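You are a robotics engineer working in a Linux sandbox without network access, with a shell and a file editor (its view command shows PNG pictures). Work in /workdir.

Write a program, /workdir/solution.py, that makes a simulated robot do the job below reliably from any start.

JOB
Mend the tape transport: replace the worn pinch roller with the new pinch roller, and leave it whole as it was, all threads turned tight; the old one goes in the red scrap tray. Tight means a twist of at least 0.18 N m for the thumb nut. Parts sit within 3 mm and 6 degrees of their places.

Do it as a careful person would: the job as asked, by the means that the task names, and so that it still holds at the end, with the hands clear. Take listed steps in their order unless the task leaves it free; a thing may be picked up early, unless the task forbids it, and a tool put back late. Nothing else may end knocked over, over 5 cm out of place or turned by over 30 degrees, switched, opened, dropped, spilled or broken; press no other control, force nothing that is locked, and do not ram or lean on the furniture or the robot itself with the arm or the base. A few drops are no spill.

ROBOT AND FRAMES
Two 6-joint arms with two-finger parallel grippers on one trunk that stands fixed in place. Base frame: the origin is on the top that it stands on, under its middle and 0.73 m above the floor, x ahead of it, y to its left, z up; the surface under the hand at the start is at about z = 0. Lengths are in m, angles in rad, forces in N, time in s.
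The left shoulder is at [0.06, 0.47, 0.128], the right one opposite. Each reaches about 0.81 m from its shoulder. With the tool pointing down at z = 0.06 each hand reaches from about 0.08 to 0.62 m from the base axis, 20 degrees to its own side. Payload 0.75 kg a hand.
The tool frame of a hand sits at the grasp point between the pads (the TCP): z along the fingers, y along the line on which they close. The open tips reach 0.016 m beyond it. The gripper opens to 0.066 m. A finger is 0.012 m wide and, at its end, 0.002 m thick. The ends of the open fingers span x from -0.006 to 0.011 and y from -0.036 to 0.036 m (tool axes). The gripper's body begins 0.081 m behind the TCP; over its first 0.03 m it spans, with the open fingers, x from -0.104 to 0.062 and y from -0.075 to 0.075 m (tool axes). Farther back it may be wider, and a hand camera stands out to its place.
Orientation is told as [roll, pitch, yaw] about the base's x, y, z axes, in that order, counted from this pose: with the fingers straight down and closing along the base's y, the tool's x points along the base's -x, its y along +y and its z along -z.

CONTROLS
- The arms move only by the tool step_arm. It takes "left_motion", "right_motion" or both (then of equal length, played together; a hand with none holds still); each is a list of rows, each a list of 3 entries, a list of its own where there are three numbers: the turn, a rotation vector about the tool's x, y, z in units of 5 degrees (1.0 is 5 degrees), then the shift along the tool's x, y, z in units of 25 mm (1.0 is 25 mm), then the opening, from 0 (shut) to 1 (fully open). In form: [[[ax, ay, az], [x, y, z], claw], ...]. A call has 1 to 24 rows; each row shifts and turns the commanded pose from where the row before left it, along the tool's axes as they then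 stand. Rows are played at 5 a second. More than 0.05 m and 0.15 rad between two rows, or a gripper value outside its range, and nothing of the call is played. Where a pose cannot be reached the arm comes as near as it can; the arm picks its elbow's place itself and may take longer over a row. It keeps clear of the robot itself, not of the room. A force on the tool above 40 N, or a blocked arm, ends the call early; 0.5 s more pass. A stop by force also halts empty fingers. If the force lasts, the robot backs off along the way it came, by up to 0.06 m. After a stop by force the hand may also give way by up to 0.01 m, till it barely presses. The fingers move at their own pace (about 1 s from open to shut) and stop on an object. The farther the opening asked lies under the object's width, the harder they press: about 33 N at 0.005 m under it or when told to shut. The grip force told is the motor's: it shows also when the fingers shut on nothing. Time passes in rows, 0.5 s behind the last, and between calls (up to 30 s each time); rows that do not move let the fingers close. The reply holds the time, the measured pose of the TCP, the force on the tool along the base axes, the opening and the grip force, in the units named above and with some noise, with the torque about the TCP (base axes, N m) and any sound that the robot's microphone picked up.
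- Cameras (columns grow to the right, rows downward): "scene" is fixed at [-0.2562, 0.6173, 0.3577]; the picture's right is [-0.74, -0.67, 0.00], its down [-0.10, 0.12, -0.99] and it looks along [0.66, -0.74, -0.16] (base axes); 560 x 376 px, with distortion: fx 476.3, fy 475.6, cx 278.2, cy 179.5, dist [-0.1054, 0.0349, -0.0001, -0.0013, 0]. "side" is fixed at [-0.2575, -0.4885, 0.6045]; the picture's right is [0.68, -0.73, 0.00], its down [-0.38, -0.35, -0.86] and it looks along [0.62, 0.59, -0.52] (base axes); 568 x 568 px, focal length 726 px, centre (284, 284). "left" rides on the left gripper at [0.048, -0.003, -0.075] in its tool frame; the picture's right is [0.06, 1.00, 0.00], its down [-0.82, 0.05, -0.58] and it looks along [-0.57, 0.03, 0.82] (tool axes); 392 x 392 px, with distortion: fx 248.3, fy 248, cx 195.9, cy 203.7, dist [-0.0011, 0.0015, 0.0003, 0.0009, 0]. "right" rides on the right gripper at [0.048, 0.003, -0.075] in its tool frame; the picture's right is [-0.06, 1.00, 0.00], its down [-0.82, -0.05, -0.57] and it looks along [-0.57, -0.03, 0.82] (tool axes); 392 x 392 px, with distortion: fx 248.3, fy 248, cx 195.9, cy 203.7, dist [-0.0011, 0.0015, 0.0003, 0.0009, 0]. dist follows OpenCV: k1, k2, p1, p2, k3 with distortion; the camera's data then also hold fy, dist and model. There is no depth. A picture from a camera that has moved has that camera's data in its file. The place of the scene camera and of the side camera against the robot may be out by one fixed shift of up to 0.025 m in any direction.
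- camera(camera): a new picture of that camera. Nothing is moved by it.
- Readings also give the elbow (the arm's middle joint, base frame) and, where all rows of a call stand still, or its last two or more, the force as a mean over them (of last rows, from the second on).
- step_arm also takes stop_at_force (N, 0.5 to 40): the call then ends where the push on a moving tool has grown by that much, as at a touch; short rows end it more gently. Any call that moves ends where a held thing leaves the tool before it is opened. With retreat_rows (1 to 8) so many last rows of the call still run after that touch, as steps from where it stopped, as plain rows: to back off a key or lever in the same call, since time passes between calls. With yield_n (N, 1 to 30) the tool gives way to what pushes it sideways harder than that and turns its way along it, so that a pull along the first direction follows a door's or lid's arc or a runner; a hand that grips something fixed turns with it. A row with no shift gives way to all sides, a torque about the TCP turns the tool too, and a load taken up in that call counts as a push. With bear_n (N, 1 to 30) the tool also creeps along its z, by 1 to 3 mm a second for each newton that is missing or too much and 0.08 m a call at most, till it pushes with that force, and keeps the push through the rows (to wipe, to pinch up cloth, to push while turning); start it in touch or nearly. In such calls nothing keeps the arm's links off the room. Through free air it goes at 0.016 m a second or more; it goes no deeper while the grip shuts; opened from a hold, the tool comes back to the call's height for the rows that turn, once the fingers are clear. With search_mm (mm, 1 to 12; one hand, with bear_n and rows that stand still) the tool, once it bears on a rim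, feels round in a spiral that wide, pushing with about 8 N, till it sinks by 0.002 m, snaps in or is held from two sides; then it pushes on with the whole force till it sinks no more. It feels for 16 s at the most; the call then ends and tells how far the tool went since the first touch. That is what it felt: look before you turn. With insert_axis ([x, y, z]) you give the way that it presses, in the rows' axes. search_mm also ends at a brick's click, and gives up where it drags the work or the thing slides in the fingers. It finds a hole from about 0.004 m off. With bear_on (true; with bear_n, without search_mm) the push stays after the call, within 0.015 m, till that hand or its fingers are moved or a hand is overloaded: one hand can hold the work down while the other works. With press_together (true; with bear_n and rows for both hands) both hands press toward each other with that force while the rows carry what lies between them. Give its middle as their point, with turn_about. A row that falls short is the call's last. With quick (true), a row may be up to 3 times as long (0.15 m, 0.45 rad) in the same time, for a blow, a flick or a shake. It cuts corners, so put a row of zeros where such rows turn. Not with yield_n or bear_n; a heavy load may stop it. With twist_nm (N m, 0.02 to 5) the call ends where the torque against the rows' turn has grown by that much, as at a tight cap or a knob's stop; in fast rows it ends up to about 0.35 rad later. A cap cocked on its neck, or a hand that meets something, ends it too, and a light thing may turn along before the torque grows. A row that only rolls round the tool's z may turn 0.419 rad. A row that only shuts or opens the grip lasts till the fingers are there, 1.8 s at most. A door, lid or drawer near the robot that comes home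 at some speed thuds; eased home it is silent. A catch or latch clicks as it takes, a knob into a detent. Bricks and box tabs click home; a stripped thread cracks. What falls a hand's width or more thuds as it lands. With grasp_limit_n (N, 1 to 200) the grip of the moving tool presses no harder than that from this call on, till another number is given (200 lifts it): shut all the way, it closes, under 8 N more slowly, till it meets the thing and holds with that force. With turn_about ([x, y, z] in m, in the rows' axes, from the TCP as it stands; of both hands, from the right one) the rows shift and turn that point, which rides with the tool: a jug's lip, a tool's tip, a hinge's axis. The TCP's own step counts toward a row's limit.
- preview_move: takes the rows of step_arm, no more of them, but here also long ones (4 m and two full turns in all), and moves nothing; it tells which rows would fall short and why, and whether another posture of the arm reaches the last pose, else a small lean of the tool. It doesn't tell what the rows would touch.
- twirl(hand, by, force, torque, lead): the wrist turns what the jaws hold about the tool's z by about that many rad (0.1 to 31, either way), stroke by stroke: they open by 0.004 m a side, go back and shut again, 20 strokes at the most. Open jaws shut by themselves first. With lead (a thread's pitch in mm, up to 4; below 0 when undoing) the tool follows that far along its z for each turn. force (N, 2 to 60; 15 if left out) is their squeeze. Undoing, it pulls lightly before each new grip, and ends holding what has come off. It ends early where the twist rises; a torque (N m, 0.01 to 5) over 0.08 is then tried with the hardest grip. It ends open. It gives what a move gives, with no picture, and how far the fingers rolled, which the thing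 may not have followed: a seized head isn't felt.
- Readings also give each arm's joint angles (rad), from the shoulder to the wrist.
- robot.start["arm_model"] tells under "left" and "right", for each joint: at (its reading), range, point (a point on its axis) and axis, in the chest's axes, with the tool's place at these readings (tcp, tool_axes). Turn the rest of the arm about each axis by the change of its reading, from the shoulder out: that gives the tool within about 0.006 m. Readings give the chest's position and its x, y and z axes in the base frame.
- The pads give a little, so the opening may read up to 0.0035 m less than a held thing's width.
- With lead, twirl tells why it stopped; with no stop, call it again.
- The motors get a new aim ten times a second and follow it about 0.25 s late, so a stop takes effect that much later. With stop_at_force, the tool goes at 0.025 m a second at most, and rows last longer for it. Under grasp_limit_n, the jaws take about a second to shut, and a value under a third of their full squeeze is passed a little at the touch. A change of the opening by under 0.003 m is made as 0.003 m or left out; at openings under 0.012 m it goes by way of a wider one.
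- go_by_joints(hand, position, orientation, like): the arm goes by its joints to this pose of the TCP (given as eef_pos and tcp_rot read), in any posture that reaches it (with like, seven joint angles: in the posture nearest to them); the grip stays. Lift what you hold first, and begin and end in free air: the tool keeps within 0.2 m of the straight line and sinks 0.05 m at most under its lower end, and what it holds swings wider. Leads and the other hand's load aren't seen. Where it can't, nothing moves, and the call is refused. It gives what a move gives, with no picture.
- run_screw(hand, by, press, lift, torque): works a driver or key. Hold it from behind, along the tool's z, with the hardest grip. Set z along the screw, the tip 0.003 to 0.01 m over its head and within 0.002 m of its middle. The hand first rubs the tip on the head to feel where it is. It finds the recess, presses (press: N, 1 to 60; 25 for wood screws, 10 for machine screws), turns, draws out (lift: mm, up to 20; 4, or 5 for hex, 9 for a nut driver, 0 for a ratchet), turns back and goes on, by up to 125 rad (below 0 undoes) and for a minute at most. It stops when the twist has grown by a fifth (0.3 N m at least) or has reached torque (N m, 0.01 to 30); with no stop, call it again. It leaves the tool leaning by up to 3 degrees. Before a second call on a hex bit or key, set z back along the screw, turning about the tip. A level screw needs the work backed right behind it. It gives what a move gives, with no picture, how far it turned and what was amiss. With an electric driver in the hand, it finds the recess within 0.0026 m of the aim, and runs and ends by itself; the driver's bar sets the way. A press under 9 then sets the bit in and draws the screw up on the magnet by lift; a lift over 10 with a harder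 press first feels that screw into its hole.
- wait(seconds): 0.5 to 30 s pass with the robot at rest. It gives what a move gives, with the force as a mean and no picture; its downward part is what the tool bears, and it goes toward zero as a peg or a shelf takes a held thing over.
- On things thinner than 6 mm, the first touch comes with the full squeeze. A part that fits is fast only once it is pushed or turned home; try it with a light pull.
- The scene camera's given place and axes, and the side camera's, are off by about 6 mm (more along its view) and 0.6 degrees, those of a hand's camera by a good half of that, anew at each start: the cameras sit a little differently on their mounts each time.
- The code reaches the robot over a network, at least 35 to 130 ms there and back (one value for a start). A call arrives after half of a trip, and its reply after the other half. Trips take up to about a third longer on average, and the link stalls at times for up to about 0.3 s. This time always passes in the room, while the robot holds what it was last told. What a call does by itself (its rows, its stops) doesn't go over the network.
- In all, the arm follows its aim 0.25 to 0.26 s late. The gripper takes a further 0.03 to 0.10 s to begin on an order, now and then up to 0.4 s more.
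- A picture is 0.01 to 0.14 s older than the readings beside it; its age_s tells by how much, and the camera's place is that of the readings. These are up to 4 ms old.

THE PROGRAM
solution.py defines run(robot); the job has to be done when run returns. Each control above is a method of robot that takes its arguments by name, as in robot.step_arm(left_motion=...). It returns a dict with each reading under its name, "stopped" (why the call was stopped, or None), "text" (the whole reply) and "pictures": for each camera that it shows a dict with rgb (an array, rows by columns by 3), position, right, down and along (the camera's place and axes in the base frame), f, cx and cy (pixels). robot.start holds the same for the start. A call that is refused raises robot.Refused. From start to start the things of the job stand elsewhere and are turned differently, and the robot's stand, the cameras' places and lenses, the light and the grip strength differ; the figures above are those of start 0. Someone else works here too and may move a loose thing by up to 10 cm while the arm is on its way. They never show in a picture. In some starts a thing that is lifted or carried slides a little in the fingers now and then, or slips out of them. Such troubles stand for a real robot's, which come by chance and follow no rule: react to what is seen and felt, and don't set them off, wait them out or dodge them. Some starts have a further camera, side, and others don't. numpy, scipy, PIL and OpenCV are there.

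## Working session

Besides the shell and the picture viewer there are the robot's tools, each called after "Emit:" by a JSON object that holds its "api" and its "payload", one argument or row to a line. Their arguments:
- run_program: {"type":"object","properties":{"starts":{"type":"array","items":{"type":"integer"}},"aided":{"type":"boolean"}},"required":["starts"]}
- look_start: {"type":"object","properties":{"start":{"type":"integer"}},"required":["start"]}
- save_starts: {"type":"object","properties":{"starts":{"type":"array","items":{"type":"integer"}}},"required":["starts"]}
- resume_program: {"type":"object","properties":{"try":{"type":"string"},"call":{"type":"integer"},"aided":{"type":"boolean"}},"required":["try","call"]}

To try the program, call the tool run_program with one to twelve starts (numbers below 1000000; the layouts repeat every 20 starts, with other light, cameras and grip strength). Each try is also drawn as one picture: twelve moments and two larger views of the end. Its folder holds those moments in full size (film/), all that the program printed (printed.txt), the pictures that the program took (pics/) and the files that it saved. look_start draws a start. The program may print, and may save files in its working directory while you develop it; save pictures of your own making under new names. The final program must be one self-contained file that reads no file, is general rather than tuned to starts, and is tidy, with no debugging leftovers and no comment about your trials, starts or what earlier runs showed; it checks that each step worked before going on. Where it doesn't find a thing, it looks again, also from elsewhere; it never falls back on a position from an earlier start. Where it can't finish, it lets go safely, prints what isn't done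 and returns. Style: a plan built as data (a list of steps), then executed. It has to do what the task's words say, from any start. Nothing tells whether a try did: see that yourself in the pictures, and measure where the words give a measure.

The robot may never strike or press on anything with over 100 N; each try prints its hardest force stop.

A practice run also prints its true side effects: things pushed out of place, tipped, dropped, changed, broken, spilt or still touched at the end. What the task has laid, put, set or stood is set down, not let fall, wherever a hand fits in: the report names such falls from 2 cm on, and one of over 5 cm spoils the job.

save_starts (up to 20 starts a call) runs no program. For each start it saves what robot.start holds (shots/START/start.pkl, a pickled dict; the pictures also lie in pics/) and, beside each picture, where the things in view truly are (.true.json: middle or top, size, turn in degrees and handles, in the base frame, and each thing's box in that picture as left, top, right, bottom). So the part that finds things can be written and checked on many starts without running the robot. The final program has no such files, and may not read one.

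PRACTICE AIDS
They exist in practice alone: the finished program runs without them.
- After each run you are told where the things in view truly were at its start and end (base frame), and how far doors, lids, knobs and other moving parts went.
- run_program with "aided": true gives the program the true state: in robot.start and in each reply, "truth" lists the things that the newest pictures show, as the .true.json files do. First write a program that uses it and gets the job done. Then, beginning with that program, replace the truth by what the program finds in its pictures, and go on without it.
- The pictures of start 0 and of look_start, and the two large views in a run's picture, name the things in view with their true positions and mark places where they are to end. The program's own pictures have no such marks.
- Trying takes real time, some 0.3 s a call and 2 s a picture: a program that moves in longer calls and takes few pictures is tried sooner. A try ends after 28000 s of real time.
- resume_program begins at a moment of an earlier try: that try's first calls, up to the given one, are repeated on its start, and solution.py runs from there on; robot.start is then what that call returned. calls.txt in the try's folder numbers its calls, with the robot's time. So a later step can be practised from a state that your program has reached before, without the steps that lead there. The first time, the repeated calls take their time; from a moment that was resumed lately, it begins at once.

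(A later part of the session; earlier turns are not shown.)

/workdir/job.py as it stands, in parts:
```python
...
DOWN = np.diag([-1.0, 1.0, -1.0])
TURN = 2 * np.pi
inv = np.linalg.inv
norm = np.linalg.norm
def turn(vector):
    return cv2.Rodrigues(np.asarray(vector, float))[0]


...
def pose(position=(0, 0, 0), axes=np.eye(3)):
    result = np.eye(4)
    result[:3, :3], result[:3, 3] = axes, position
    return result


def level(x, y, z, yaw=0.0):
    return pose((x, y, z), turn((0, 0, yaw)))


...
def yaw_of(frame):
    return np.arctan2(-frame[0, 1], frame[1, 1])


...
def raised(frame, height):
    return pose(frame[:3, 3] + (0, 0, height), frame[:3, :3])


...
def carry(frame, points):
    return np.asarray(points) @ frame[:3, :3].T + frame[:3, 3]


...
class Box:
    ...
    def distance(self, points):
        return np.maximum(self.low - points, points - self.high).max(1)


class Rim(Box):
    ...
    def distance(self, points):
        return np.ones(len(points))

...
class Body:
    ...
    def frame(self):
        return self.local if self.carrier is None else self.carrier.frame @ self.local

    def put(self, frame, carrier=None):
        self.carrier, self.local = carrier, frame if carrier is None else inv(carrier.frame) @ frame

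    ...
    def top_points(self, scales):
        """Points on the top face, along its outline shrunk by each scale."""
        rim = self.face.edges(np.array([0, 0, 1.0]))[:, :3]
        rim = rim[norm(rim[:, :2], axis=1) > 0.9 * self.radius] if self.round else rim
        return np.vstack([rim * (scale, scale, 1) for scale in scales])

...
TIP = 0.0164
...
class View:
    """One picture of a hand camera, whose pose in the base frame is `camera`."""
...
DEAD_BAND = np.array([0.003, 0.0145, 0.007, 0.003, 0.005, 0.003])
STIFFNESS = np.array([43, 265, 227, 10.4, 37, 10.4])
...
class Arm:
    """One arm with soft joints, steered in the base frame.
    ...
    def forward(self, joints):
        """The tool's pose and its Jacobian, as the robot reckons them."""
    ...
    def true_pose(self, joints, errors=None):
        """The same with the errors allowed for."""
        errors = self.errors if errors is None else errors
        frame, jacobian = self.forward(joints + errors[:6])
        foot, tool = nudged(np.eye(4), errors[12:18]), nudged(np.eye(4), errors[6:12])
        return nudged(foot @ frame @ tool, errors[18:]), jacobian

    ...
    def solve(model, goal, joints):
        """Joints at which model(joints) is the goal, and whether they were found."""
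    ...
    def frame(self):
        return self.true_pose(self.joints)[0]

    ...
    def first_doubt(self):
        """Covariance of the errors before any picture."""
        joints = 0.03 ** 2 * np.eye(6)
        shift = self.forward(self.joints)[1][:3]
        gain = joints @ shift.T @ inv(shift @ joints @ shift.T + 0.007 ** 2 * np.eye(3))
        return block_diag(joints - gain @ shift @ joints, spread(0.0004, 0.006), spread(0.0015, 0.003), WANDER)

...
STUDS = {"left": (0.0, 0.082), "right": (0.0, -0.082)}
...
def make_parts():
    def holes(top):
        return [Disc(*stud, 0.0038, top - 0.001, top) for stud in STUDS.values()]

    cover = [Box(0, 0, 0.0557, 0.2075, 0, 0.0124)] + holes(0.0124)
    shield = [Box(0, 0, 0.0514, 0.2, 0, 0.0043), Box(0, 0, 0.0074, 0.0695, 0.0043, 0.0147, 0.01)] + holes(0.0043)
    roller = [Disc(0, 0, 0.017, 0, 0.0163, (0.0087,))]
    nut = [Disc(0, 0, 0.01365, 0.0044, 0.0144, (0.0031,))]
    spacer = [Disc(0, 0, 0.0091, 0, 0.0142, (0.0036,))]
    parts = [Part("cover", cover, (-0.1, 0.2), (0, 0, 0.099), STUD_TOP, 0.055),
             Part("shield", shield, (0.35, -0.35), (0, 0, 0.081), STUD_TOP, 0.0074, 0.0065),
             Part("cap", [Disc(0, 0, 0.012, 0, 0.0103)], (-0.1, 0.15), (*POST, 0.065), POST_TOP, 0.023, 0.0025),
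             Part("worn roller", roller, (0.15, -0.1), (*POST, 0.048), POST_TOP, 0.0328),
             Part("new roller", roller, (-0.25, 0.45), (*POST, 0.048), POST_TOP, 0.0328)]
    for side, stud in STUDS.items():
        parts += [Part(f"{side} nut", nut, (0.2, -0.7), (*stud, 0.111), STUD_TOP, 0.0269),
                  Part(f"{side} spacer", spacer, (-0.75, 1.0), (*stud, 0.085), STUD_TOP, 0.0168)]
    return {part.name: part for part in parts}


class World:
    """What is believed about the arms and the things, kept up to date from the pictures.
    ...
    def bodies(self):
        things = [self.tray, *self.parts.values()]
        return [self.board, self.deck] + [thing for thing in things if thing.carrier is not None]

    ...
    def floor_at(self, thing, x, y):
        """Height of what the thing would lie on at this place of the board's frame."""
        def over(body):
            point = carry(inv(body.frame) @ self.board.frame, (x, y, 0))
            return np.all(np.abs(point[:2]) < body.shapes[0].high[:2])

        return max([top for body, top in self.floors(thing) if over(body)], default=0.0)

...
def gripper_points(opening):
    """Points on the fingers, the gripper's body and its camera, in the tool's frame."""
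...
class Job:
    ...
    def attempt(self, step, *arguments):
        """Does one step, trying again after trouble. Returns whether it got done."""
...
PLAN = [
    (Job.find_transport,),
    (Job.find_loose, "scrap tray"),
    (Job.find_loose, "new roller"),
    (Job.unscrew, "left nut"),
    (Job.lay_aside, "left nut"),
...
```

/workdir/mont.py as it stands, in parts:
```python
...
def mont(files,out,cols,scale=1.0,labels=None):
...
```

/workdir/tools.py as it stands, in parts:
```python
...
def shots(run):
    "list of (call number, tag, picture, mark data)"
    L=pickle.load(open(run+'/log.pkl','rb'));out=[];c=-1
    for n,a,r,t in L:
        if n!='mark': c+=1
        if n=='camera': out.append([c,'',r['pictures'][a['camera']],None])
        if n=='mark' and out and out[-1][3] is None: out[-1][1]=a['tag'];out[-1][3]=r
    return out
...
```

```bash
cd /workdir; cat dev.py fake.py ed.py tools.py mont.py t_find.py; cat shots/0/pics/*right*.true.json | head -c 3000; ls shots/0 shots/0/pics runs
```

```text
import numpy as np, pickle, time, json
class Log:
    """records every call; log.pkl = list of (name,args,reply,wall seconds)"""
    def __init__(s,robot):
        s.robot=robot;s.start=robot.start;s.Refused=robot.Refused;s.log=[('start',{},robot.start,0)];s.out=open('log.txt','w')
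    def __getattr__(s,n):
        def f(**k):
            t=time.time();r=getattr(s.robot,n)(**k);s.log.append((n,k,r,time.time()-t))
            if len(s.log)%25==0: s.save()
            return r
        return f
    def mark(s,tag,data=None): s.log.append(('mark',{'tag':tag},pickle.loads(pickle.dumps(data)),0))
    def say(s,*a):
        t=[l[2]['t'] for l in s.log if l[0]!='mark' and 't' in l[2]][-1]
        print('c%d t%.0f'%(sum(l[0]!='mark' for l in s.log)-1,t),*a,file=s.out,flush=True)
    def truth(s,name):
        T=[l[2]['truth'] for l in s.log if l[0]!='mark' and 'truth' in l[2]]
        return [(t['centre'],t['yaw'],t['tilt']) for t in T[-1] if t['name']==name] if T else []
    def save(s): pickle.dump(s.log,open('log.pkl','wb'))
class Replay:
    """offline stand-in for the robot: hands out the recorded replies"""
    def __init__(s,path): s.log=pickle.load(open(path+'/log.pkl','rb'));s.start=s.log[0][2];s.next=None
    def camera(s,camera): return s.next
def draw(view,fits,k=2,rot=True):
    import cv2
    im=view.rgb[...,::-1].copy();im[~view.free]=im[~view.free]//2+(40,0,0)
    im=cv2.resize(im,None,fx=k,fy=k,interpolation=cv2.INTER_CUBIC)
    for f in fits:
        for u,g in zip(f.pixels,f.hits): cv2.circle(im,tuple(np.round((u+.5)*k-.5).astype(int).tolist()),1,(0,255,0) if g else (0,0,255),-1)
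    return cv2.rotate(im,cv2.ROTATE_180) if rot else im
"""kinematic stand-in to catch coding errors: no contacts"""
import pickle,sys,os,json,glob,numpy as np
sys.path.insert(0,'/workdir')
from core import *
class Fake:
    class Refused(Exception): pass
    def __init__(s,n):
        s.start=pickle.load(open('/workdir/shots/%d/start.pkl'%n,'rb'));T={}
        for f in glob.glob('/workdir/shots/%d/pics/*.true.json'%n):
            for t in json.load(open(f))['things']:
                if 'centre' in t:T[(t['name'],tuple(t['centre']))]=t
        s.start['truth']=list(T.values());s.A={h:Arm(s,h) for h in('left','right')};s.r=dict(s.start);s.C={h:s.A[h].told for h in s.A};s.q={h:s.A[h].joints for h in s.A};s.t=0
        s.M={h:inv(s.C[h])@View(s.start['pictures'][h]).told for h in s.A}
    def step_arm(s,**k):
        r=dict(s.r);r['stopped']=None;r['text']=''
        for h in s.A:
            rows=k.get(h+'_motion')
            if not rows: continue
            assert len(rows)<=24
            for tr,sh,cl in rows:
                tr=np.radians(np.array(tr)*5);sh=np.array(sh)*.025
                pure=not sh.any() and not tr[:2].any()
                if np.linalg.norm(sh)>.05 or np.linalg.norm(tr)>(.419 if pure else .15): raise s.Refused('row %s %s'%(tr,sh))
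                s.C[h]=s.C[h]@pose(sh,turn(tr));a=s.A[h];qc,ok=a.solve(a.forward,s.C[h],s.q[h]);assert ok
                qc=qc-a.sag(qc);s.q[h]=np.clip(s.q[h],qc-DEAD_BAND,qc+DEAD_BAND)
                if (s.q[h]<a.limits[:,0]).any() or (s.q[h]>a.limits[:,1]).any(): print('LIMIT',h,s.q[h])
            f=a.forward(s.q[h])[0];r[h+'_eef_pos']=f[:3,3];r[h+'_tcp_rot']=Rotation.from_matrix(f[:3,:3]@DOWN).as_euler('xyz')
            r[h+'_joint angles']=np.insert(s.q[h],2,0);r[h+'_gripper_width']=max(cl*.066,.02);s.t+=len(rows)*.2+.6
        r['t']=s.t;s.r=r;return r
    def camera(s,camera):
        p=dict(s.start['pictures'][camera]);c=s.A[camera].forward(s.q[camera])[0]@s.M[camera]
        p.update(position=c[:3,3],right=c[:3,0],down=c[:3,1],along=c[:3,2],rgb=p['rgb']*0);return {'pictures':{camera:p},'truth':s.start['truth']}
if __name__=='__main__':
    n=int(sys.argv[1]);os.makedirs('/tmp/f_start%d'%n,exist_ok=True);os.chdir('/tmp/f_start%d'%n)
    import solution;solution.run(Fake(n))
def edit(p,*pairs):
    p='/workdir/src/'+p if '/' not in p else p
    s=open(p).read()
    for a,b in pairs:
        assert s.count(a)==1,(s.count(a),a)
        s=s.replace(a,b)
    open(p,'w').write(s)
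def cut(p,a,b,new):
    p='/workdir/src/'+p;s=open(p).read();i=s.index(a);j=s.index(b,i+1) if b else len(s)
    open(p,'w').write(s[:i]+new+s[j:])
from core import *
from dev import *
from mont import mont
import sys
np.set_printoptions(precision=2,suppress=True,linewidth=200)
def shots(run):
    "list of (call number, tag, picture, mark data)"
    L=pickle.load(open(run+'/log.pkl','rb'));out=[];c=-1
    for n,a,r,t in L:
        if n!='mark': c+=1
        if n=='camera': out.append([c,'',r['pictures'][a['camera']],None])
        if n=='mark' and out and out[-1][3] is None: out[-1][1]=a['tag'];out[-1][3]=r
    return out
def show(run,sel,cols=4,k=1.2,out='v/a.png'):
    S=[s for s in shots(run) if sel(s)]
    mont([cv2.rotate(s[2]['rgb'][...,::-1].copy(),cv2.ROTATE_180) for s in S],out,cols,k,['%d %s'%(s[0],s[1]) for s in S])
import sys,cv2,numpy as np
def mont(files,out,cols,scale=1.0,labels=None):
    ims=[cv2.imread(f) if isinstance(f,str) else f for f in files]
    ims=[cv2.resize(i,None,fx=scale,fy=scale,interpolation=cv2.INTER_CUBIC if scale>1 else cv2.INTER_AREA) for i in ims]
    h=max(i.shape[0] for i in ims);w=max(i.shape[1] for i in ims)
    rows=(len(ims)+cols-1)//cols
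    M=np.zeros((rows*h,cols*w,3),np.uint8)
    for k,i in enumerate(ims):
        r,c=divmod(k,cols);M[r*h:r*h+i.shape[0],c*w:c*w+i.shape[1]]=i
        lab=labels[k] if labels else (files[k][-28:] if isinstance(files[k],str) else str(k))
        cv2.putText(M,lab,(c*w+3,r*h+14),0,0.45,(0,255,255),1)
    cv2.imwrite(out,M)
if __name__=='__main__':
    mont(sys.argv[4:],sys.argv[1],int(sys.argv[2]),float(sys.argv[3]))
import sys,pickle,time,json,glob
from job import *
from mont import mont
np.set_printoptions(precision=3,suppress=True,linewidth=200)
def draw(view,fits,k=1):
    im=view.rgb[...,::-1].copy();im=cv2.resize(im,None,fx=k,fy=k,interpolation=cv2.INTER_CUBIC)
    for f in fits:
        for u,g in zip(f.pixels,f.hits): cv2.circle(im,tuple(np.round((u+.5)*k-.5).astype(int).tolist()),1,(0,255,0) if g else (0,0,255),-1)
    return cv2.rotate(im,cv2.ROTATE_180)
class R:
    def __init__(s,n): s.start=pickle.load(open('shots/%d/start.pkl'%n,'rb'))
    def camera(s,camera): return s.start
if __name__=='__main__':
  ims=[]
  for n in range(20):
    for h in('left','right'):
        r=R(n);A={k:Arm(r,k) for k in('left','right')};W=World(A);t=time.time();v=A[h].picture();ok=W.find_transport(v,A[h])
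        f=W.fit_scene(v,A[h],1);print(n,h,ok,W.deck.frame[:3,3],round(yaw_of(W.deck.frame),3),round(f.support,2),f.hits[f.owners==2].sum(),'mount',A[h].mount is not A[h].told_mount,round(time.time()-t,1))
        if n<6: ims.append(draw(v,[f]))
  mont(ims,'v/a.png',4)
{"time_s": 0.0, "things": [{"name": "tape guide", "centre": [0.335, 0.172, 0.063], "size": [0.022, 0.021, 0.036], "yaw": -90.0, "tilt": 0, "foot_top_z": [0.045, 0.081]}, {"name": "tape guide", "centre": [0.335, 0.008, 0.063], "size": [0.022, 0.021, 0.036], "yaw": -90.0, "tilt": 0, "foot_top_z": [0.045, 0.081]}, {"name": "new pinch roller", "centre": [0.246, -0.205, 0.017], "size": [0.034, 0.034, 0.016], "yaw": -21.0, "tilt": 0, "foot_top_z": [0.009, 0.025], "box": [82, 32, 115, 65]}, {"name": "roller cap", "centre": [0.321, 0.062, 0.07], "size": [0.024, 0.024, 0.011], "yaw": -90.0, "tilt": 0, "foot_top_z": [0.065, 0.076], "box": [317, 97, 333, 102]}, {"name": "head shield", "centre": [0.335, 0.09, 0.088], "size": [0.2, 0.052, 0.015], "yaw": -90.0, "tilt": 0, "foot_top_z": [0.081, 0.096], "box": [262, 96, 401, 148]}, {"name": "cover spacer", "centre": [0.335, 0.172, 0.092], "size": [0.018, 0.017, 0.014], "yaw": -90.0, "tilt": 0, "foot_top_z": [0.085, 0.099]}, {"name": "head cover", "centre": [0.335, 0.09, 0.105], "size": [0.208, 0.056, 0.012], "yaw": -90.0, "tilt": 0, "foot_top_z": [0.099, 0.111], "box": [262, 99, 401, 160]}, {"name": "thumb nut", "centre": [0.335, 0.172, 0.118], "size": [0.028, 0.028, 0.014], "yaw": -90.0, "tilt": 0, "foot_top_z": [0.111, 0.125]}, {"name": "thumb nut", "centre": [0.335, 0.008, 0.118], "size": [0.028, 0.028, 0.014], "yaw": -90.0, "tilt": 0, "foot_top_z": [0.111, 0.125], "box": [275, 125, 304, 150]}, {"name": "worn pinch roller", "centre": [0.321, 0.062, 0.056], "size": [0.034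, 0.034, 0.016], "yaw": -90.0, "tilt": 0, "foot_top_z": [0.048, 0.064], "box": [304, 89, 337, 103]}, {"name": "scrap", "top": [0.43, -0.175, 0.013], "size": [0.079, 0.079], "yaw": -90.0}, {"name": "tape transport", "centre": [0.335, 0.09, 0.066], "size": [0.24, 0.15, 0.113], "yaw": -90.0, "tilt": 0, "foot_top_z": [0.009, 0.122], "box": [238, 38, 401, 169]}, {"name": "tape transport work board", "centre": [0.335, 0.09, 0.005], "size": [0.66, 0.32, 0.009], "yaw": -90.0, "tilt": 0, "foot_top_z": [0.0, 0.009], "box": [58, -1, 401, 207]}, {"name": "red scrap tray", "centre": [0.43, -0.175, 0.02], "size": [0.085, 0.085, 0.022], "yaw": -90.0, "tilt": 0, "foot_top_z": [0.009, 0.031], "box": [117, 151, 177, 203]}, {"name": "tape transport leaflet", "centre": [0.605, 0.09, 0.133], "size": [0.42, 0.193, 0.265], "yaw": -90.0, "tilt": 0, "foot_top_z": [0.0, 0.265], "box": [187, 201, 401, 406]}]}runs:
002_start0
003_start0
003_start1
004_start0
004_start1
005_start0
005_start2
005_start5
005_start8
006_start0
006_start2
006_start3
006_start5
006_start6
006_start8
007_start0
008_start0
009_start0
010_start0

shots/0:
pics
start.pkl

shots/0/pics:
000_left.json
000_left.png
000_left.true.json
000_right.json
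000_right.png
000_right.true.json
000_scene.json
000_scene.png
000_scene.true.json
000_side.json
000_side.png
000_side.true.json
```

View /workdir/start0/pics/000_side.png

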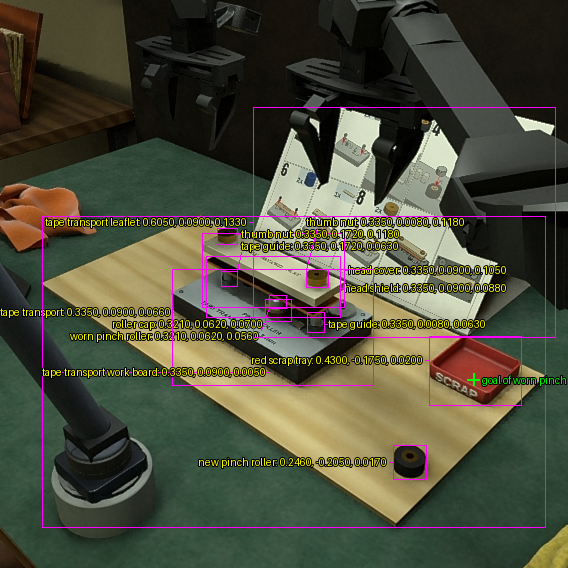

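```bash
cd /workdir; cat t_replay.py; cat solution.py | head -80; ls runs/006_start0 runs/006_start0/film | head -40; sed -n '195,205p' runs/006_start0/calls.txt | cut -c1-200
```

```text
"""replays the pictures of run 006 through the new World; collects edge residuals"""
import sys,pickle,time
from job import *
from t_find import draw,mont
NAMES={'nutL':'left nut','nutR':'right nut','spacerL':'left spacer','spacerR':'right spacer','cover':'cover','shield':'shield','cap':'cap','worn':'worn roller'}
class R:
    def camera(s,camera): return s.next
def replay(run,visit):
    L=pickle.load(open(run+'/log.pkl','rb'));r=R();r.start=L[0][2];r.next=r.start
    A={k:Arm(r,k) for k in('left','right')};W=World(A)
    assert W.find_transport(A['left'].picture(),A['left']);A['right'].picture();c=0
    for i,(n,a,rep,t) in enumerate(L[1:],1):
        if n!='mark': c+=1
        if n=='step_arm':
            for arm in A.values(): arm.note(rep)
        if n=='camera':
            m=next(l for l in L[i:] if l[0]=='mark');tag,d=m[1]['tag'],m[2];arm=A[a['camera']];r.next=rep
            T={}
            for t in rep['truth']: T.setdefault(t['name'],[]).append(t)
            for k,name in NAMES.items():
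                p=W.parts[name]
                if tag.startswith(k) and tag.split()[1] in('stroke','back','gripped'): p.untouched=False
                if k in d['held']: p.carrier,p.local=arm,inv(d['tool'])@d['parts'][k]
                elif k in d['moved'] and d['parts'][k][2,3]<.02: p.carrier,p.local=W.board,d['parts'][k]
            if 'stroke' in tag or 'lifted' in tag: W.shake_deck(.002)
            visit(c,tag,W,arm,W.look(arm),T)
if __name__=='__main__':
    for s in sys.argv[1:]:
        def visit(c,tag,W,arm,v,T):
            f=W.fit_scene(v,arm,0);rel=inv(W.board.frame)@W.deck.frame
            tr=T.get('tape transport')
            if 'stroke' not in tag: print(c,tag,v.sure,round(f.support,2),(f.owners==1).sum(),(f.owners==2).sum(),'board',W.board.frame[:3,3]*1e3,round(yaw_of(W.board.frame),3),'deck',rel[:3,3]*1e3,round(np.degrees(yaw_of(rel)),1),tr and (tr[0]['centre'][:2],tr[0]['yaw']))
        np.set_printoptions(precision=1);replay('runs/006_start'+s,visit)
import sys,os; sys.path.insert(0,'/workdir')
from core import *
from dev import *
np.set_printoptions(precision=1,suppress=True,linewidth=200)
def run(robot):
    robot=Log(robot)
    robot.start={**pickle.load(open('/workdir/shots/0/start.pkl','rb')),**robot.start};robot.log[0]=('start',{},robot.start,0)
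    try: go(robot)
    except Trouble as e: robot.say('TROUBLE',e);print(e)
    finally: robot.save()
def go(R):
    A={h:Arm(R,h) for h in('left','right')};L,Rr=A['left'],A['right']
    for a in A.values(): a.place_at(level(.332,.092,0,.035),spread((.005,.005,.002),(.004,.004,.02)))
    P={'cap':Body('roller cap',[Disc(0,0,.012,0,.011)],level(-.014,-.028,.065)),
       'worn':Body('worn pinch roller',[Disc(0,0,.017,0,.016)],level(-.014,-.028,.048))}
    F=[Body('deck',[Box(0,0,.15,.24,.009,.045,.006)]+[Disc(0,y,.011,.077,.081) for y in(.082,-.082)]+[Disc(0,y,.0025,.081,.122) for y in(.082,-.082)])]
    moved=set();held={}
    def look(a,tag,tries=1):
        v=a.picture()
        if tries>1: a.find_fingers(v)
        B=F+list(P.values());D=F+[P[k] for k in P if k not in moved]
        out=lambda C:np.vstack([unhidden(b.edges(C[:3,3]),C[:3,3],[o for o in B if o is not b]) for b in D])
        sl,d=a.expect(v);f=v.search(out,v.camera,d,tries,moves_camera=True);e=difference(f.frame@inv(a.mount),v.camera@inv(a.mount))
        if f.support>.6 and len(f.hits)>30 and not moved: a.learn(v,sl,d,f)
        if f.support<.6 and not moved: raise Trouble('fit')
        R.mark(tag,dict(camera=v.camera,mount=a.mount,opening=a.opening,side=a.side,tool=a.tool))
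        R.say(tag,round(f.support,2),R.truth('roller cap'),R.truth('tape transport'))
    force=lambda a:(a.reply[a.side+'_contact_force'],a.reply.get(a.side+'_mean force'),a.reply[a.side+'_torque'][2],a.opening,[l for l in a.reply['text'].split('\n') if not l.startswith(('left','right','chest','t:'))])
    up=lambda f,d:nudged(f,np.array([0,0,d,0,0,0]))
    look(L,'first',40);L.move((hand(-.04,0,.16),.1));look(L,'second',5)
    g=hand(-.014,-.028,.066+TIP)@pose((-.003,0,0))
    L.move((up(g,.018),.1),opening=.04);look(L,'hover');L.settle(up(g,.018));L.move((g,.03));look(L,'around');L.settle(g,height_within=.0007)
    L.grip(0);moved.add('cap');R.say('grip',difference(g,L.tool)*1e3,force(L));look(L,'gripped');t0=L.tool
    def pull(tag,forces):
        for F_ in forces:
            tr=L.loaded(F_);L.play(tr+tr[-1:],touching=True);R.say(tag,F_,difference(L.tool,t0)*1e3,force(L));look(L,tag)
            if L.reply['stopped']: return False
            if R.truth('roller cap')[0][0][2]>.073: return R.truth('tape transport')[0][2]==0
    for d in(-.2,-.3):
        w=L.wrist;L.play([L.rolled(w+d)],touching=True,roll_step=.06,twist_nm=.2);R.say('twist',d,round(L.wrist-w,2),difference(L.tool,t0)[:3]*1e3,force(L));look(L,'twist')
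        if L.reply['stopped']: break
    t0=L.tool
    if pull('pull',(5,8,11,14,17,20,23,26,30)):
        L.move((up(L.tool,.02),.03));look(L,'off');return
    moved.clear();L.move((up(g,.03),.05),opening=.046);look(L,'again',5)
    g=hand(-.014,-.028,.05+TIP)@pose((-.004,0,0));L.settle(up(g,.046));L.move((g,.03));look(L,'around');L.settle(g,height_within=.001)
    L.grip(0);moved.add('cap');R.say('grip',difference(g,L.tool)*1e3,force(L));t0=L.tool
    pull('pull roller',(8,12,15,18,21,24,28))
runs/006_start0:
calls.txt
film
film.png
log.pkl
log.txt
pics
printed.txt
solution.py

runs/006_start0/film:
00_0s.png
01_19s.png
02_43s.png
03_68s.png
04_85s.png
05_106s.png
06_136s.png
07_161s.png
08_195s.png
09_233s.png
10_290s.png
11_326s.png
195 304.8 s step_arm
196 304.9 s camera
197 308.6 s step_arm
198 308.6 s camera
199 312.3 s step_arm
200 312.4 s camera
201 317.1 s step_arm
202 317.2 s camera
203 319.0 s step_arm
204 319.1 s camera
205 320.0 s step_arm
```

```bash
cd /workdir; cat > sim.py <<'EOF'
"""offline stand-in: kinematic arms, painted pictures, crude contacts. python3 sim.py LAYOUT [first last step]"""
import pickle,sys,os,json,glob,time,numpy as np
sys.path.insert(0,'/workdir')
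import job
from job import *
COL={'board':(200,170,110),'tape transport':(70,72,78)}
def truths(n):
    T={}
    for f in glob.glob('/workdir/shots/%d/pics/*.true.json'%n):
        for t in json.load(open(f))['things']:
            if 'centre' in t:T[t['name']]=t
    return T
class Sim:
    class Refused(Exception): pass
    def __init__(s,n):
        s.start=pickle.load(open('/workdir/shots/%d/start.pkl'%n,'rb'));T=truths(n);rng=s.rng=np.random.default_rng(n)
        s.A={h:Arm(s,h) for h in('left','right')};s.W=W=World(s.A);s.t=0;s.calls=0;s.pics=0
        c=T['tape transport']['centre'];W.board.put(level(c[0],c[1],0));W.deck.put(level(c[0],c[1],0))
        t=T['red scrap tray'];W.tray.put(level(*t['centre'][:2],t['foot_top_z'][0],np.radians(t['yaw']+90)),W.board)
        t=T['new pinch roller'];W.parts['new roller'].put(level(*t['centre'][:2],.009 if t['foot_top_z'][0]>.005 else 0),W.board)
        for a in s.A.values():
            a.errors[:6]=rng.multivariate_normal(np.zeros(6),a.first_doubt()[:6,:6]*.6);a.cmd=a.told.copy();a.held=None
        s.turns={'left nut':0.,'right nut':0.};s.cap_fast=True;s.r=dict(s.start);s.slips={}
    def on_pins(s,p,frame):
        l=inv(s.W.deck.frame)@frame
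        pins=np.array([p.seat[:2,3]] if p.round else list(STUDS.values()))
        if 'nut' in p.name or 'spacer' in p.name: pins=np.array(list(STUDS.values()))
        h=carry(l,p.holes);d=max(norm(pins-x[:2],axis=1).min() for x in h)
        return d,h[:,2].min()
    def lowest(s,p,frame,was):
        "lowest allowed height of the underside"
        d,z=s.on_pins(p,frame)
        if d<.012:
            inside=was<p.entry-.001
            if d<.0012 or inside:
                if 'nut' in p.name: return .111+min(s.turns[p.name],6.15)*.001
                return p.seat[2,3]+(.004 if p.name=='cap' and not s.cap_fast else 0)
            return p.entry
        x,y,_=carry(inv(s.W.board.frame),frame[:3,3]);return s.W.floor_at(p,x,y)
    def row(s,a,cl,k):
        qc,ok=a.solve(a.forward,a.cmd,a.joints);assert ok
        assert abs(qc[5])<3.08,qc
        q=np.clip(a.joints,qc-DEAD_BAND,qc+DEAD_BAND);p=a.held;stop=None;z0=a.frame[2,3]
        if (q<a.limits[:,0]).any() or (q>a.limits[:,1]).any(): print('LIMIT',a.side,q)
        f,J=a.true_pose(q);force=(f[2,3]-z0)/(J[2]**2/STIFFNESS).sum()
        if p is not None:
            was=s.on_pins(p,p.frame)[1];d=s.on_pins(p,p.frame)[0];dz=0;z=s.on_pins(p,f@p.local)[1]
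            if 'nut' in p.name and d<.003 and was<.1175:
                t=s.turns[p.name];dt=-a.roll_sense*(q[5]-a.joints[5])/TURN
                if t+dt<0:
                    tq=-(t+dt)*TURN*10.4;dt=-t;q[5]=a.joints[5]-a.roll_sense*dt*TURN;s.torque[p.name]=max(s.torque.get(p.name,0),tq)
                    if tq>k.get('twist_nm',9): stop='the torque grew by the amount asked'
                s.turns[p.name]=min(t+dt,6.15)
                if s.turns[p.name]<6.14: dz=.111+s.turns[p.name]*.001-z;p.local[2,3]-=dz;dz=0
            elif 'roller' in p.name and d<.003 and s.W.parts['cap'].carrier is s.W.deck and s.cap_fast:
                if force>15: s.cap_fast=False;s.W.parts['cap'].local=raised(s.W.parts['cap'].seat,.004)
                else: dz=was-z
            if 'nut' in p.name and d<.003 and s.turns[p.name]<6.14 and abs(f[2,3]-z0)>.002:
                p.local=inv(a.frame)@p.frame;p.local[2,3]-=(f[2,3]-z0)*0;dz=z0-f[2,3]
                p.local=inv(a.frame)@pose(carry(s.W.deck.frame,(*p.seat[:2,3],.111+s.turns[p.name]*.001)),p.frame[:3,:3])
            elif not dz: dz=max(0,s.lowest(p,f@p.local,was)-z)
            if dz: q=a.solve(a.true_pose,raised(a.true_pose(q)[0],dz),q)[0]
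        elif a.opening<.003:
            c=s.W.parts['cap'];tip=carry(inv(c.frame),carry(f,(.004,0,TIP)))
            if norm(tip[:2])<.012 and tip[2]<c.height:
                if -force>15: s.cap_fast=True;c.local=c.seat;tip=carry(inv(c.frame),carry(f,(.004,0,TIP)))
                q=a.solve(a.true_pose,raised(f,max(0,c.height-tip[2])),q)[0]
        a.joints=q;want=cl*.066
        if a.held is not None and want>a.held.width+.001: s.drop(a)
        if a.held is None and want<a.opening:
            for p in sorted(s.W.parts.values(),key=lambda p:-p.frame[2,3]):
                l=inv(a.frame)@p.frame
                if p.carrier not in s.A.values() and want<p.width<a.opening+.001 and abs(l[0,3]-.004)<.01 and abs(l[1,3])<.006 and 0<l[2,3]-TIP<p.height:
                    l[1,3]=0;p.carrier,p.local,a.held=a,l,p;s.say('took',p.name,(l[:3,3]*1e3).round(1));break
        a.opening=a.held.width if a.held is not None else want
        if a.held is not None and a.held.name in s.slips and a.held.frame[2,3]<.1 and s.on_pins(a.held,a.held.frame)[0]>s.slips[a.held.name]:
            del s.slips[a.held.name];s.drop(a);a.opening=want;stop='the held thing left the tool'
        pts=carry(a.frame,gripper_points(a.opening))
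        for b in s.W.bodies():
            if b is not a.held and b.distance(pts).min()<-.002: s.say('COLLISION',a.side,b.name,round(b.distance(pts).min(),4))
        if a.held is not None:
            pts=carry(a.held.frame,a.held.top_points((1,))*(1,1,0))
            for b in s.W.bodies():
                if b is not a.held and b.distance(pts).min()<-.002: s.say('LOAD COLLISION',a.held.name,b.name,round(b.distance(pts).min(),4))
        return stop
    torque={};last=None
    def say(s,*a):
        if a[:3]!=s.last and not(a[0] in('took','left') and 'nut' in a[1] and 0<s.turns[a[1]]<6.14): print('   sim t=%.0f'%s.t,*a,flush=True)
        s.last=a[:3]
    def drop(s,a):
        p=a.held;a.held=None;d,z=s.on_pins(p,p.frame);low=s.lowest(p,p.frame,z);f=p.frame;p.carrier=s.W.board
        s.say('left',p.name,'fall %.1f mm'%((z-low)*1e3),'off pin %.1f'%(d*1e3),f[:3,3].round(3))
        if d<.012: l=inv(s.W.deck.frame)@f;p.carrier,p.local=s.W.deck,level(*p.seat[:2,3],low,yaw_of(l) if p.round else round(yaw_of(l)/np.pi)*np.pi)
        else: p.put(level(*f[:2,3],low,yaw_of(f)),s.W.board)
    def step_arm(s,**k):
        r=dict(s.r);r['stopped']=None;r['text']='';s.calls+=1;s.t+=.6;r['pictures']={}
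        for h,a in s.A.items():
            rows=k.get(h+'_motion')
            if not rows: continue
            assert len(rows)<=24
            for tr,sh,cl in rows:
                tr=np.radians(np.array(tr)*5);sh=np.array(sh)*.025;assert 0<=cl<=1
                if norm(sh)>.05 or norm(tr)>(.419 if not sh.any() and not tr[:2].any() else .15): raise s.Refused('row %s %s'%(tr,sh))
                s.t+=.2 if tr.any() or sh.any() or abs(cl*.066-a.opening)<.003 else .7
                a.cmd=a.cmd@pose(sh,turn(tr));r['stopped']=s.row(a,cl,k)
                if r['stopped']: a.cmd=a.forward(a.joints)[0];break
            f=a.forward(a.joints)[0];r[h+'_eef_pos']=f[:3,3];r[h+'_tcp_rot']=Rotation.from_matrix(f[:3,:3]@DOWN).as_euler('xyz')
            r[h+'_joint angles']=np.insert(a.joints,2,0);r[h+'_gripper_width']=a.opening
        r['t']=s.t;s.r=r;return r
    def camera(s,camera):
        a=s.A[camera];p=dict(s.start['pictures'][camera]);c=a.forward(a.joints)[0]@a.mount;s.calls+=1;s.pics+=1;s.t+=.15
        p.update(position=c[:3,3],right=c[:3,0],down=c[:3,1],along=c[:3,2]);v=View(p);v.camera=a.frame@a.mount
        im=np.zeros((784,784,3),np.uint8)+np.uint8((40,80,60));S=[]
        for b in s.W.bodies():
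            col=np.array(COL.get(b.name) or np.array(COL['board'])*np.exp((b.tint[0],0,b.tint[1]))*{'cover':1.1,'cap':.8,'shield':.45}.get(b.name,.25 if 'roller' in b.name else .5))
            for i,sh in enumerate(b.shapes):
                if isinstance(sh,Rim): continue
                if isinstance(sh,Disc): an=np.linspace(0,TURN,40);u=np.c_[np.cos(an),np.sin(an)];xy=sh.middle+sh.radius*u;foot=sh.foot
                else:
                    co=np.array([sh.low[:2],(sh.low[0],sh.high[1]),sh.high[:2],(sh.high[0],sh.low[1]),sh.low[:2]]);xy=np.vstack([np.linspace(co[j],co[j+1],30) for j in range(4)]);foot=sh.low[2]
                P=lambda xy,z:carry(b.frame,np.c_[xy,np.full(len(xy),z)])
                k=1 if i==0 else 1.3 if b is s.W.tray else 2 if b is s.W.deck else .4
                S.append((P(xy,sh.top)[:,2].mean()-(.02 if b is s.W.deck and i==0 else 0),[(np.vstack([P(xy,foot),P(xy,sh.top)]),col*k*.55),(P(xy,sh.top),col*k)]+[(P(sh.middle+r*u,sh.top),col*(2.2 if col.mean()<60 else .3)) for r in getattr(sh,'rings',())]))
        for _,polys in sorted(S,key=lambda e:e[0]):
            for pts,col in polys:
                q=carry(inv(v.camera),pts);q=q[q[:,2]>.012]
                if len(q)>2: cv2.fillConvexPoly(im,cv2.convexHull(np.round(((v.centre+v.focal*q[:,:2]/q[:,2:])*2+.5)*16).astype(np.int32)),np.clip(col,0,255).tolist(),8,4)
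        p['rgb']=np.clip(cv2.resize(im,(392,392),interpolation=cv2.INTER_AREA)+s.rng.normal(0,2,(392,392,3)),0,255).astype(np.uint8);p['dist']=np.zeros(5)
        s.pic=p['rgb'];return {'pictures':{camera:p}}
def nofingers(self,view): self.mount=self.told_mount.copy()
Arm.find_fingers=nofingers
if __name__=='__main__':
    np.set_printoptions(precision=3,suppress=True,linewidth=200)
    n=int(sys.argv[1]);first=int(sys.argv[2]) if len(sys.argv)>2 else 0
    if first: S,J=pickle.load(open('/tmp/sim%d_%d.pkl'%(n,first),'rb'))
    else: S=Sim(n);J=Job(S)
    for e in sys.argv[3:]: exec(e)
    for i,step in list(enumerate(PLAN))[first:]:
        pickle.dump((S,J),open('/tmp/sim%d_%d.pkl'%(n,i),'wb'));t,c,p,w=S.t,S.calls,S.pics,time.time()
        ok=J.attempt(*step);print(i,step[0].__name__,*step[1:],ok,'t %.0f calls %d pics %d cpu %.0f'%(S.t-t,S.calls-c,S.pics-p,time.time()-w),flush=True)
        if not ok: cv2.imwrite('v/a.png',S.pic[::-1,::-1,::-1]);break
    print(S.t,S.calls,S.pics,S.turns,S.torque,S.cap_fast)
EOF
export OMP_NUM_THREADS=1 OPENBLAS_NUM_THREADS=1; timeout 550 python3 sim.py 0
```

```text
0 find_transport True t 15 calls 11 pics 5 cpu 3
1 find_loose scrap tray True t 6 calls 3 pics 1 cpu 0
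2 find_loose new roller True t 2 calls 2 pics 1 cpu 0
   sim t=35 took left nut [ 0.2  0.  19.5]
   sim t=71 COLLISION left left nut -0.0029
unscrew left nut: the fingers lost the left nut
unscrew left nut: the fingers lost the left nut
unscrew left nut: the fingers lost the left nut
unscrew left nut: the fingers lost the left nut
unscrew left nut: the fingers lost the left nut
3 unscrew left nut False t 126 calls 60 pics 23 cpu 3
149.69999999999996 76 30 {'left nut': np.float64(3.684552373717442), 'right nut': 0.0} {} True
```

```bash
cd /workdir; sed -i 's/and 0<l\[2,3\]-TIP<p.height/and -.008<l[2,3]-TIP<p.height/' sim.py; export OMP_NUM_THREADS=1 OPENBLAS_NUM_THREADS=1; timeout 550 python3 sim.py 0
```

```text
0 find_transport True t 15 calls 11 pics 5 cpu 3
1 find_loose scrap tray True t 6 calls 3 pics 1 cpu 0
2 find_loose new roller True t 2 calls 2 pics 1 cpu 0
   sim t=35 took left nut [ 0.2  0.  19.5]
   sim t=94 left left nut fall -0.0 mm off pin 0.1 [0.335 0.172 0.117]
   sim t=98 took left nut [ 0.   0.  19.8]
3 unscrew left nut True t 82 calls 34 pics 11 cpu 2
   sim t=115 left left nut fall -0.0 mm off pin 252.9 [0.207 0.39  0.009]
4 lay_aside left nut True t 12 calls 7 pics 2 cpu 0
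   sim t=129 took right nut [ 0.1  0.  19.7]
5 unscrew right nut True t 73 calls 30 pics 10 cpu 2
   sim t=200 left right nut fall 0.0 mm off pin 203.5 [0.207 0.33  0.009]
6 lay_aside right nut True t 11 calls 7 pics 2 cpu 0
   sim t=210 took cover [ 2.4  0.  19.8]
   sim t=229 left cover fall 0.0 mm off pin 145.2 [0.35  0.28  0.009]
7 lay_aside cover True t 29 calls 17 pics 5 cpu 1
   sim t=243 took left spacer [ 2.8  0.  19.8]
   sim t=256 left left spacer fall 0.0 mm off pin 161.3 [0.207 0.27  0.009]
8 lay_aside left spacer True t 27 calls 17 pics 5 cpu 1
   sim t=265 took right spacer [ 2.9  0.  19.9]
   sim t=279 left right spacer fall 0.0 mm off pin 136.7 [0.207 0.22  0.009]
9 lay_aside right spacer True t 23 calls 16 pics 5 cpu 1
   sim t=290 took shield [ 2.9  0.  23.2]
   sim t=304 left shield fall -0.0 mm off pin 225.2 [0.35  0.375 0.009]
10 lay_aside shield True t 25 calls 16 pics 5 cpu 1
   sim t=315 took worn roller [ 4.   0.  19.6]
   sim t=322 left worn roller fall 10.1 mm off pin 0.1 [0.321 0.062 0.058]
11 loosen_cap True t 18 calls 13 pics 3 cpu 1
   sim t=329 took cap [ 2.9  0.  19.2]
   sim t=341 left cap fall 0.0 mm off pin 150.4 [0.207 0.16  0.009]
12 lay_aside cap True t 19 calls 16 pics 5 cpu 1
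   sim t=351 took worn roller [ 3.1  0.  19.5]
   sim t=364 left worn roller fall 0.0 mm off pin 129.8 [0.207 0.    0.009]
   sim t=378 took worn roller [ 2.9  0.  19.8]
scrap worn roller: the scrap tray is not where it was
scrap worn roller: the scrap tray is not where it was
scrap worn roller: the scrap tray is not where it was
scrap worn roller: the scrap tray is not where it was
scrap worn roller: the scrap tray is not where it was
13 scrap worn roller False t 75 calls 54 pics 23 cpu 4
417.3499999999904 243 83 {'left nut': np.float64(6.15), 'right nut': np.float64(6.15)} {} True
```

```bash
cd /workdir; cut -c1-260 runs/010_start0/log.txt; cat runs/010_start0/printed.txt | tail -20
```

```text
c1 t312 first 0.88 [([0.319, 0.064, 0.07], -88.0, 0)] [([0.332, 0.092, 0.066], -88.0, 0)]
c3 t317 second 0.9 [([0.319, 0.064, 0.07], -88.0, 0)] [([0.332, 0.092, 0.066], -88.0, 0)]
c5 t319 hover 0.92 [([0.319, 0.064, 0.07], -88.0, 0)] [([0.332, 0.092, 0.066], -88.0, 0)]
c10 t324 around 0.93 [([0.319, 0.064, 0.07], -88.0, 0)] [([0.332, 0.092, 0.066], -88.0, 0)]
c15 t328 grip [ 0.4  0.6 -1.3  3.7  1.7  2.5] ([3.0, -6.3, -1.0], [3.64, -5.69, -2.0], 0.01, 0.023, [])
c16 t328 gripped 0.95 [([0.319, 0.064, 0.07], -88.0, 0)] [([0.332, 0.092, 0.066], -88.0, 0)]
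c17 t330 twist -0.2 -0.2 [-0.  -0.3  0.1] ([5.3, -10.7, -0.7], None, 0.02, 0.023, [])
c18 t330 twist 0.95 [([0.319, 0.064, 0.07], -99.0, 0)] [([0.332, 0.092, 0.066], -88.0, 0)]
c19 t332 twist -0.3 -0.29 [-0.6 -0.6  0.5] ([5.5, -8.7, 0.9], None, 0.06, 0.023, [])
c20 t332 twist 0.75 [([0.319, 0.064, 0.07], -113.0, 0)] [([0.332, 0.092, 0.066], -88.0, 0)]
c21 t334 pull 5 [ 0.   0.  -0.1 -1.6  1.  -2. ] ([10.3, -16.2, -3.9], None, 0.0, 0.023, [])
c22 t334 pull 0.82 [([0.319, 0.064, 0.07], -113.0, 0)] [([0.332, 0.092, 0.066], -88.0, 0)]
c23 t336 pull 8 [ 0.   0.   0.  -1.6  0.9 -2. ] ([7.0, -13.1, -10.2], None, 0.02, 0.023, [])
c24 t336 pull 0.82 [([0.319, 0.064, 0.07], -113.0, 0)] [([0.332, 0.092, 0.066], -88.0, 0)]
c25 t338 pull 11 [-0.2  0.1  0.1 -2.2  3.6 -3.9] ([2.1, -5.3, -14.1], None, 0.03, 0.023, [])
c26 t338 pull 0.78 [([0.318, 0.064, 0.07], -113.0, 0)] [([0.332, 0.092, 0.066], -88.0, 0)]
c27 t339 pull 14 [-0.2  0.1  0.3 -2.7  2.7 -4.9] ([-4.8, 3.8, -19.5], None, 0.09, 0.023, [])
c28 t339 pull 0.77 [([0.318, 0.064, 0.07], -113.0, 0)] [([0.332, 0.092, 0.066], -88.0, 0)]
c29 t341 pull 17 [ 0.2  0.   0.6 -3.2  1.8 -4.9] ([0.8, -2.5, -18.1], None, 0.01, 0.023, [])
c30 t341 pull 0.8 [([0.319, 0.064, 0.07], -112.0, 0)] [([0.332, 0.092, 0.066], -88.0, 0)]
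c31 t343 pull 20 [ 0.6 -0.3  2.7 -2.5 -1.  -6.8] ([-6.4, 6.7, -25.9], None, 0.06, 0.023, [])
c32 t343 pull 0.81 [([0.319, 0.064, 0.07], -111.0, 0)] [([0.332, 0.092, 0.066], -88.0, 0)]
c33 t344 pull 23 [ 1.3 -0.6  4.6 -2.4 -1.1 -6.5] ([-3.2, 5.3, -28.0], None, 0.04, 0.0229, [])
c34 t344 pull 0.9 [([0.319, 0.063, 0.07], -109.0, 0)] [([0.332, 0.092, 0.066], -88.0, 0)]
c35 t347 pull 26 [  6.5  -5.5  42.2 -70.4 -48.3  -6.6] ([0.9, -0.5, 0.1], None, 0.01, 0.0, ['stopped in row 5 (left hand): the held thing left the tool; the commanded pose is now the measured one'])
c36 t347 pull 0.98 [([0.319, 0.063, 0.07], -109.0, 0)] [([0.332, 0.092, 0.066], -88.0, 0)]
c38 t349 again 0.95 [([0.319, 0.063, 0.07], -109.0, 0)] [([0.332, 0.092, 0.066], -88.0, 0)]
c44 t355 around 0.84 [([0.319, 0.063, 0.07], -109.0, 0)] [([0.332, 0.092, 0.066], -88.0, 0)]
c47 t358 grip [ 0.1  1.2  0.5  8.2  4.6 -5.5] ([1.4, -1.1, 7.2], [2.21, -2.4, 7.13], 0.04, 0.0328, [])
c48 t360 pull roller 8 [ 0.4  0.1  0.4  0.9 -2.   0. ] ([0.3, 0.5, -11.7], None, 0.02, 0.0328, [])
c49 t360 pull roller 0.91 [([0.319, 0.063, 0.07], -109.0, 0)] [([0.332, 0.092, 0.066], -88.0, 0)]
c50 t361 pull roller 12 [ 0.3  0.3  1.1  2.8 -2.3  0.2] ([-10.4, 19.0, -24.2], None, -0.03, 0.0328, [])
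c51 t361 pull roller 0.93 [([0.32, 0.063, 0.071], -109.0, 0)] [([0.332, 0.092, 0.066], -88.0, 0)]
c52 t363 pull roller 15 [ 0.3 -0.3  2.5  2.8 -2.5  0.4] ([-4.9, 7.9, -12.8], None, 0.03, 0.0328, ['heard: pop'])
c53 t363 pull roller 0.73 [([0.32, 0.063, 0.072], -110.0, 0)] [([0.333, 0.092, 0.066], -88.0, 0)]
c54 t365 pull roller 18 [ 0.5 -0.3  4.4  2.7 -2.7  0.6] ([-6.0, 8.2, -16.4], None, 0.03, 0.0328, [])
c55 t365 pull roller 0.81 [([0.32, 0.063, 0.074], -110.0, 0)] [([0.333, 0.092, 0.066], -88.0, 0)]
```

```bash
cd /workdir; python3 -c "
from tools import *
S=shots('runs/010_start0')
print([(s[0],s[1]) for s in S])
sel=[s for s in S if s[0] in (3,10,16,34,44,55)]
ims=[cv2.rotate(s[2]['rgb'][...,::-1].copy(),cv2.ROTATE_180) for s in sel]
ims=[i[20:280,66:326] for i in ims]
mont(ims,'v/a.png',3,2.0,['%d %s'%(s[0],s[1]) for s in sel])
"
```

```text
[(1, 'first'), (3, 'second'), (5, 'hover'), (10, 'around'), (16, 'gripped'), (18, 'twist'), (20, 'twist'), (22, 'pull'), (24, 'pull'), (26, 'pull'), (28, 'pull'), (30, 'pull'), (32, 'pull'), (34, 'pull'), (36, 'pull'), (38, 'again'), (44, 'around'), (49, 'pull roller'), (51, 'pull roller'), (53, 'pull roller'), (55, 'pull roller')]
```

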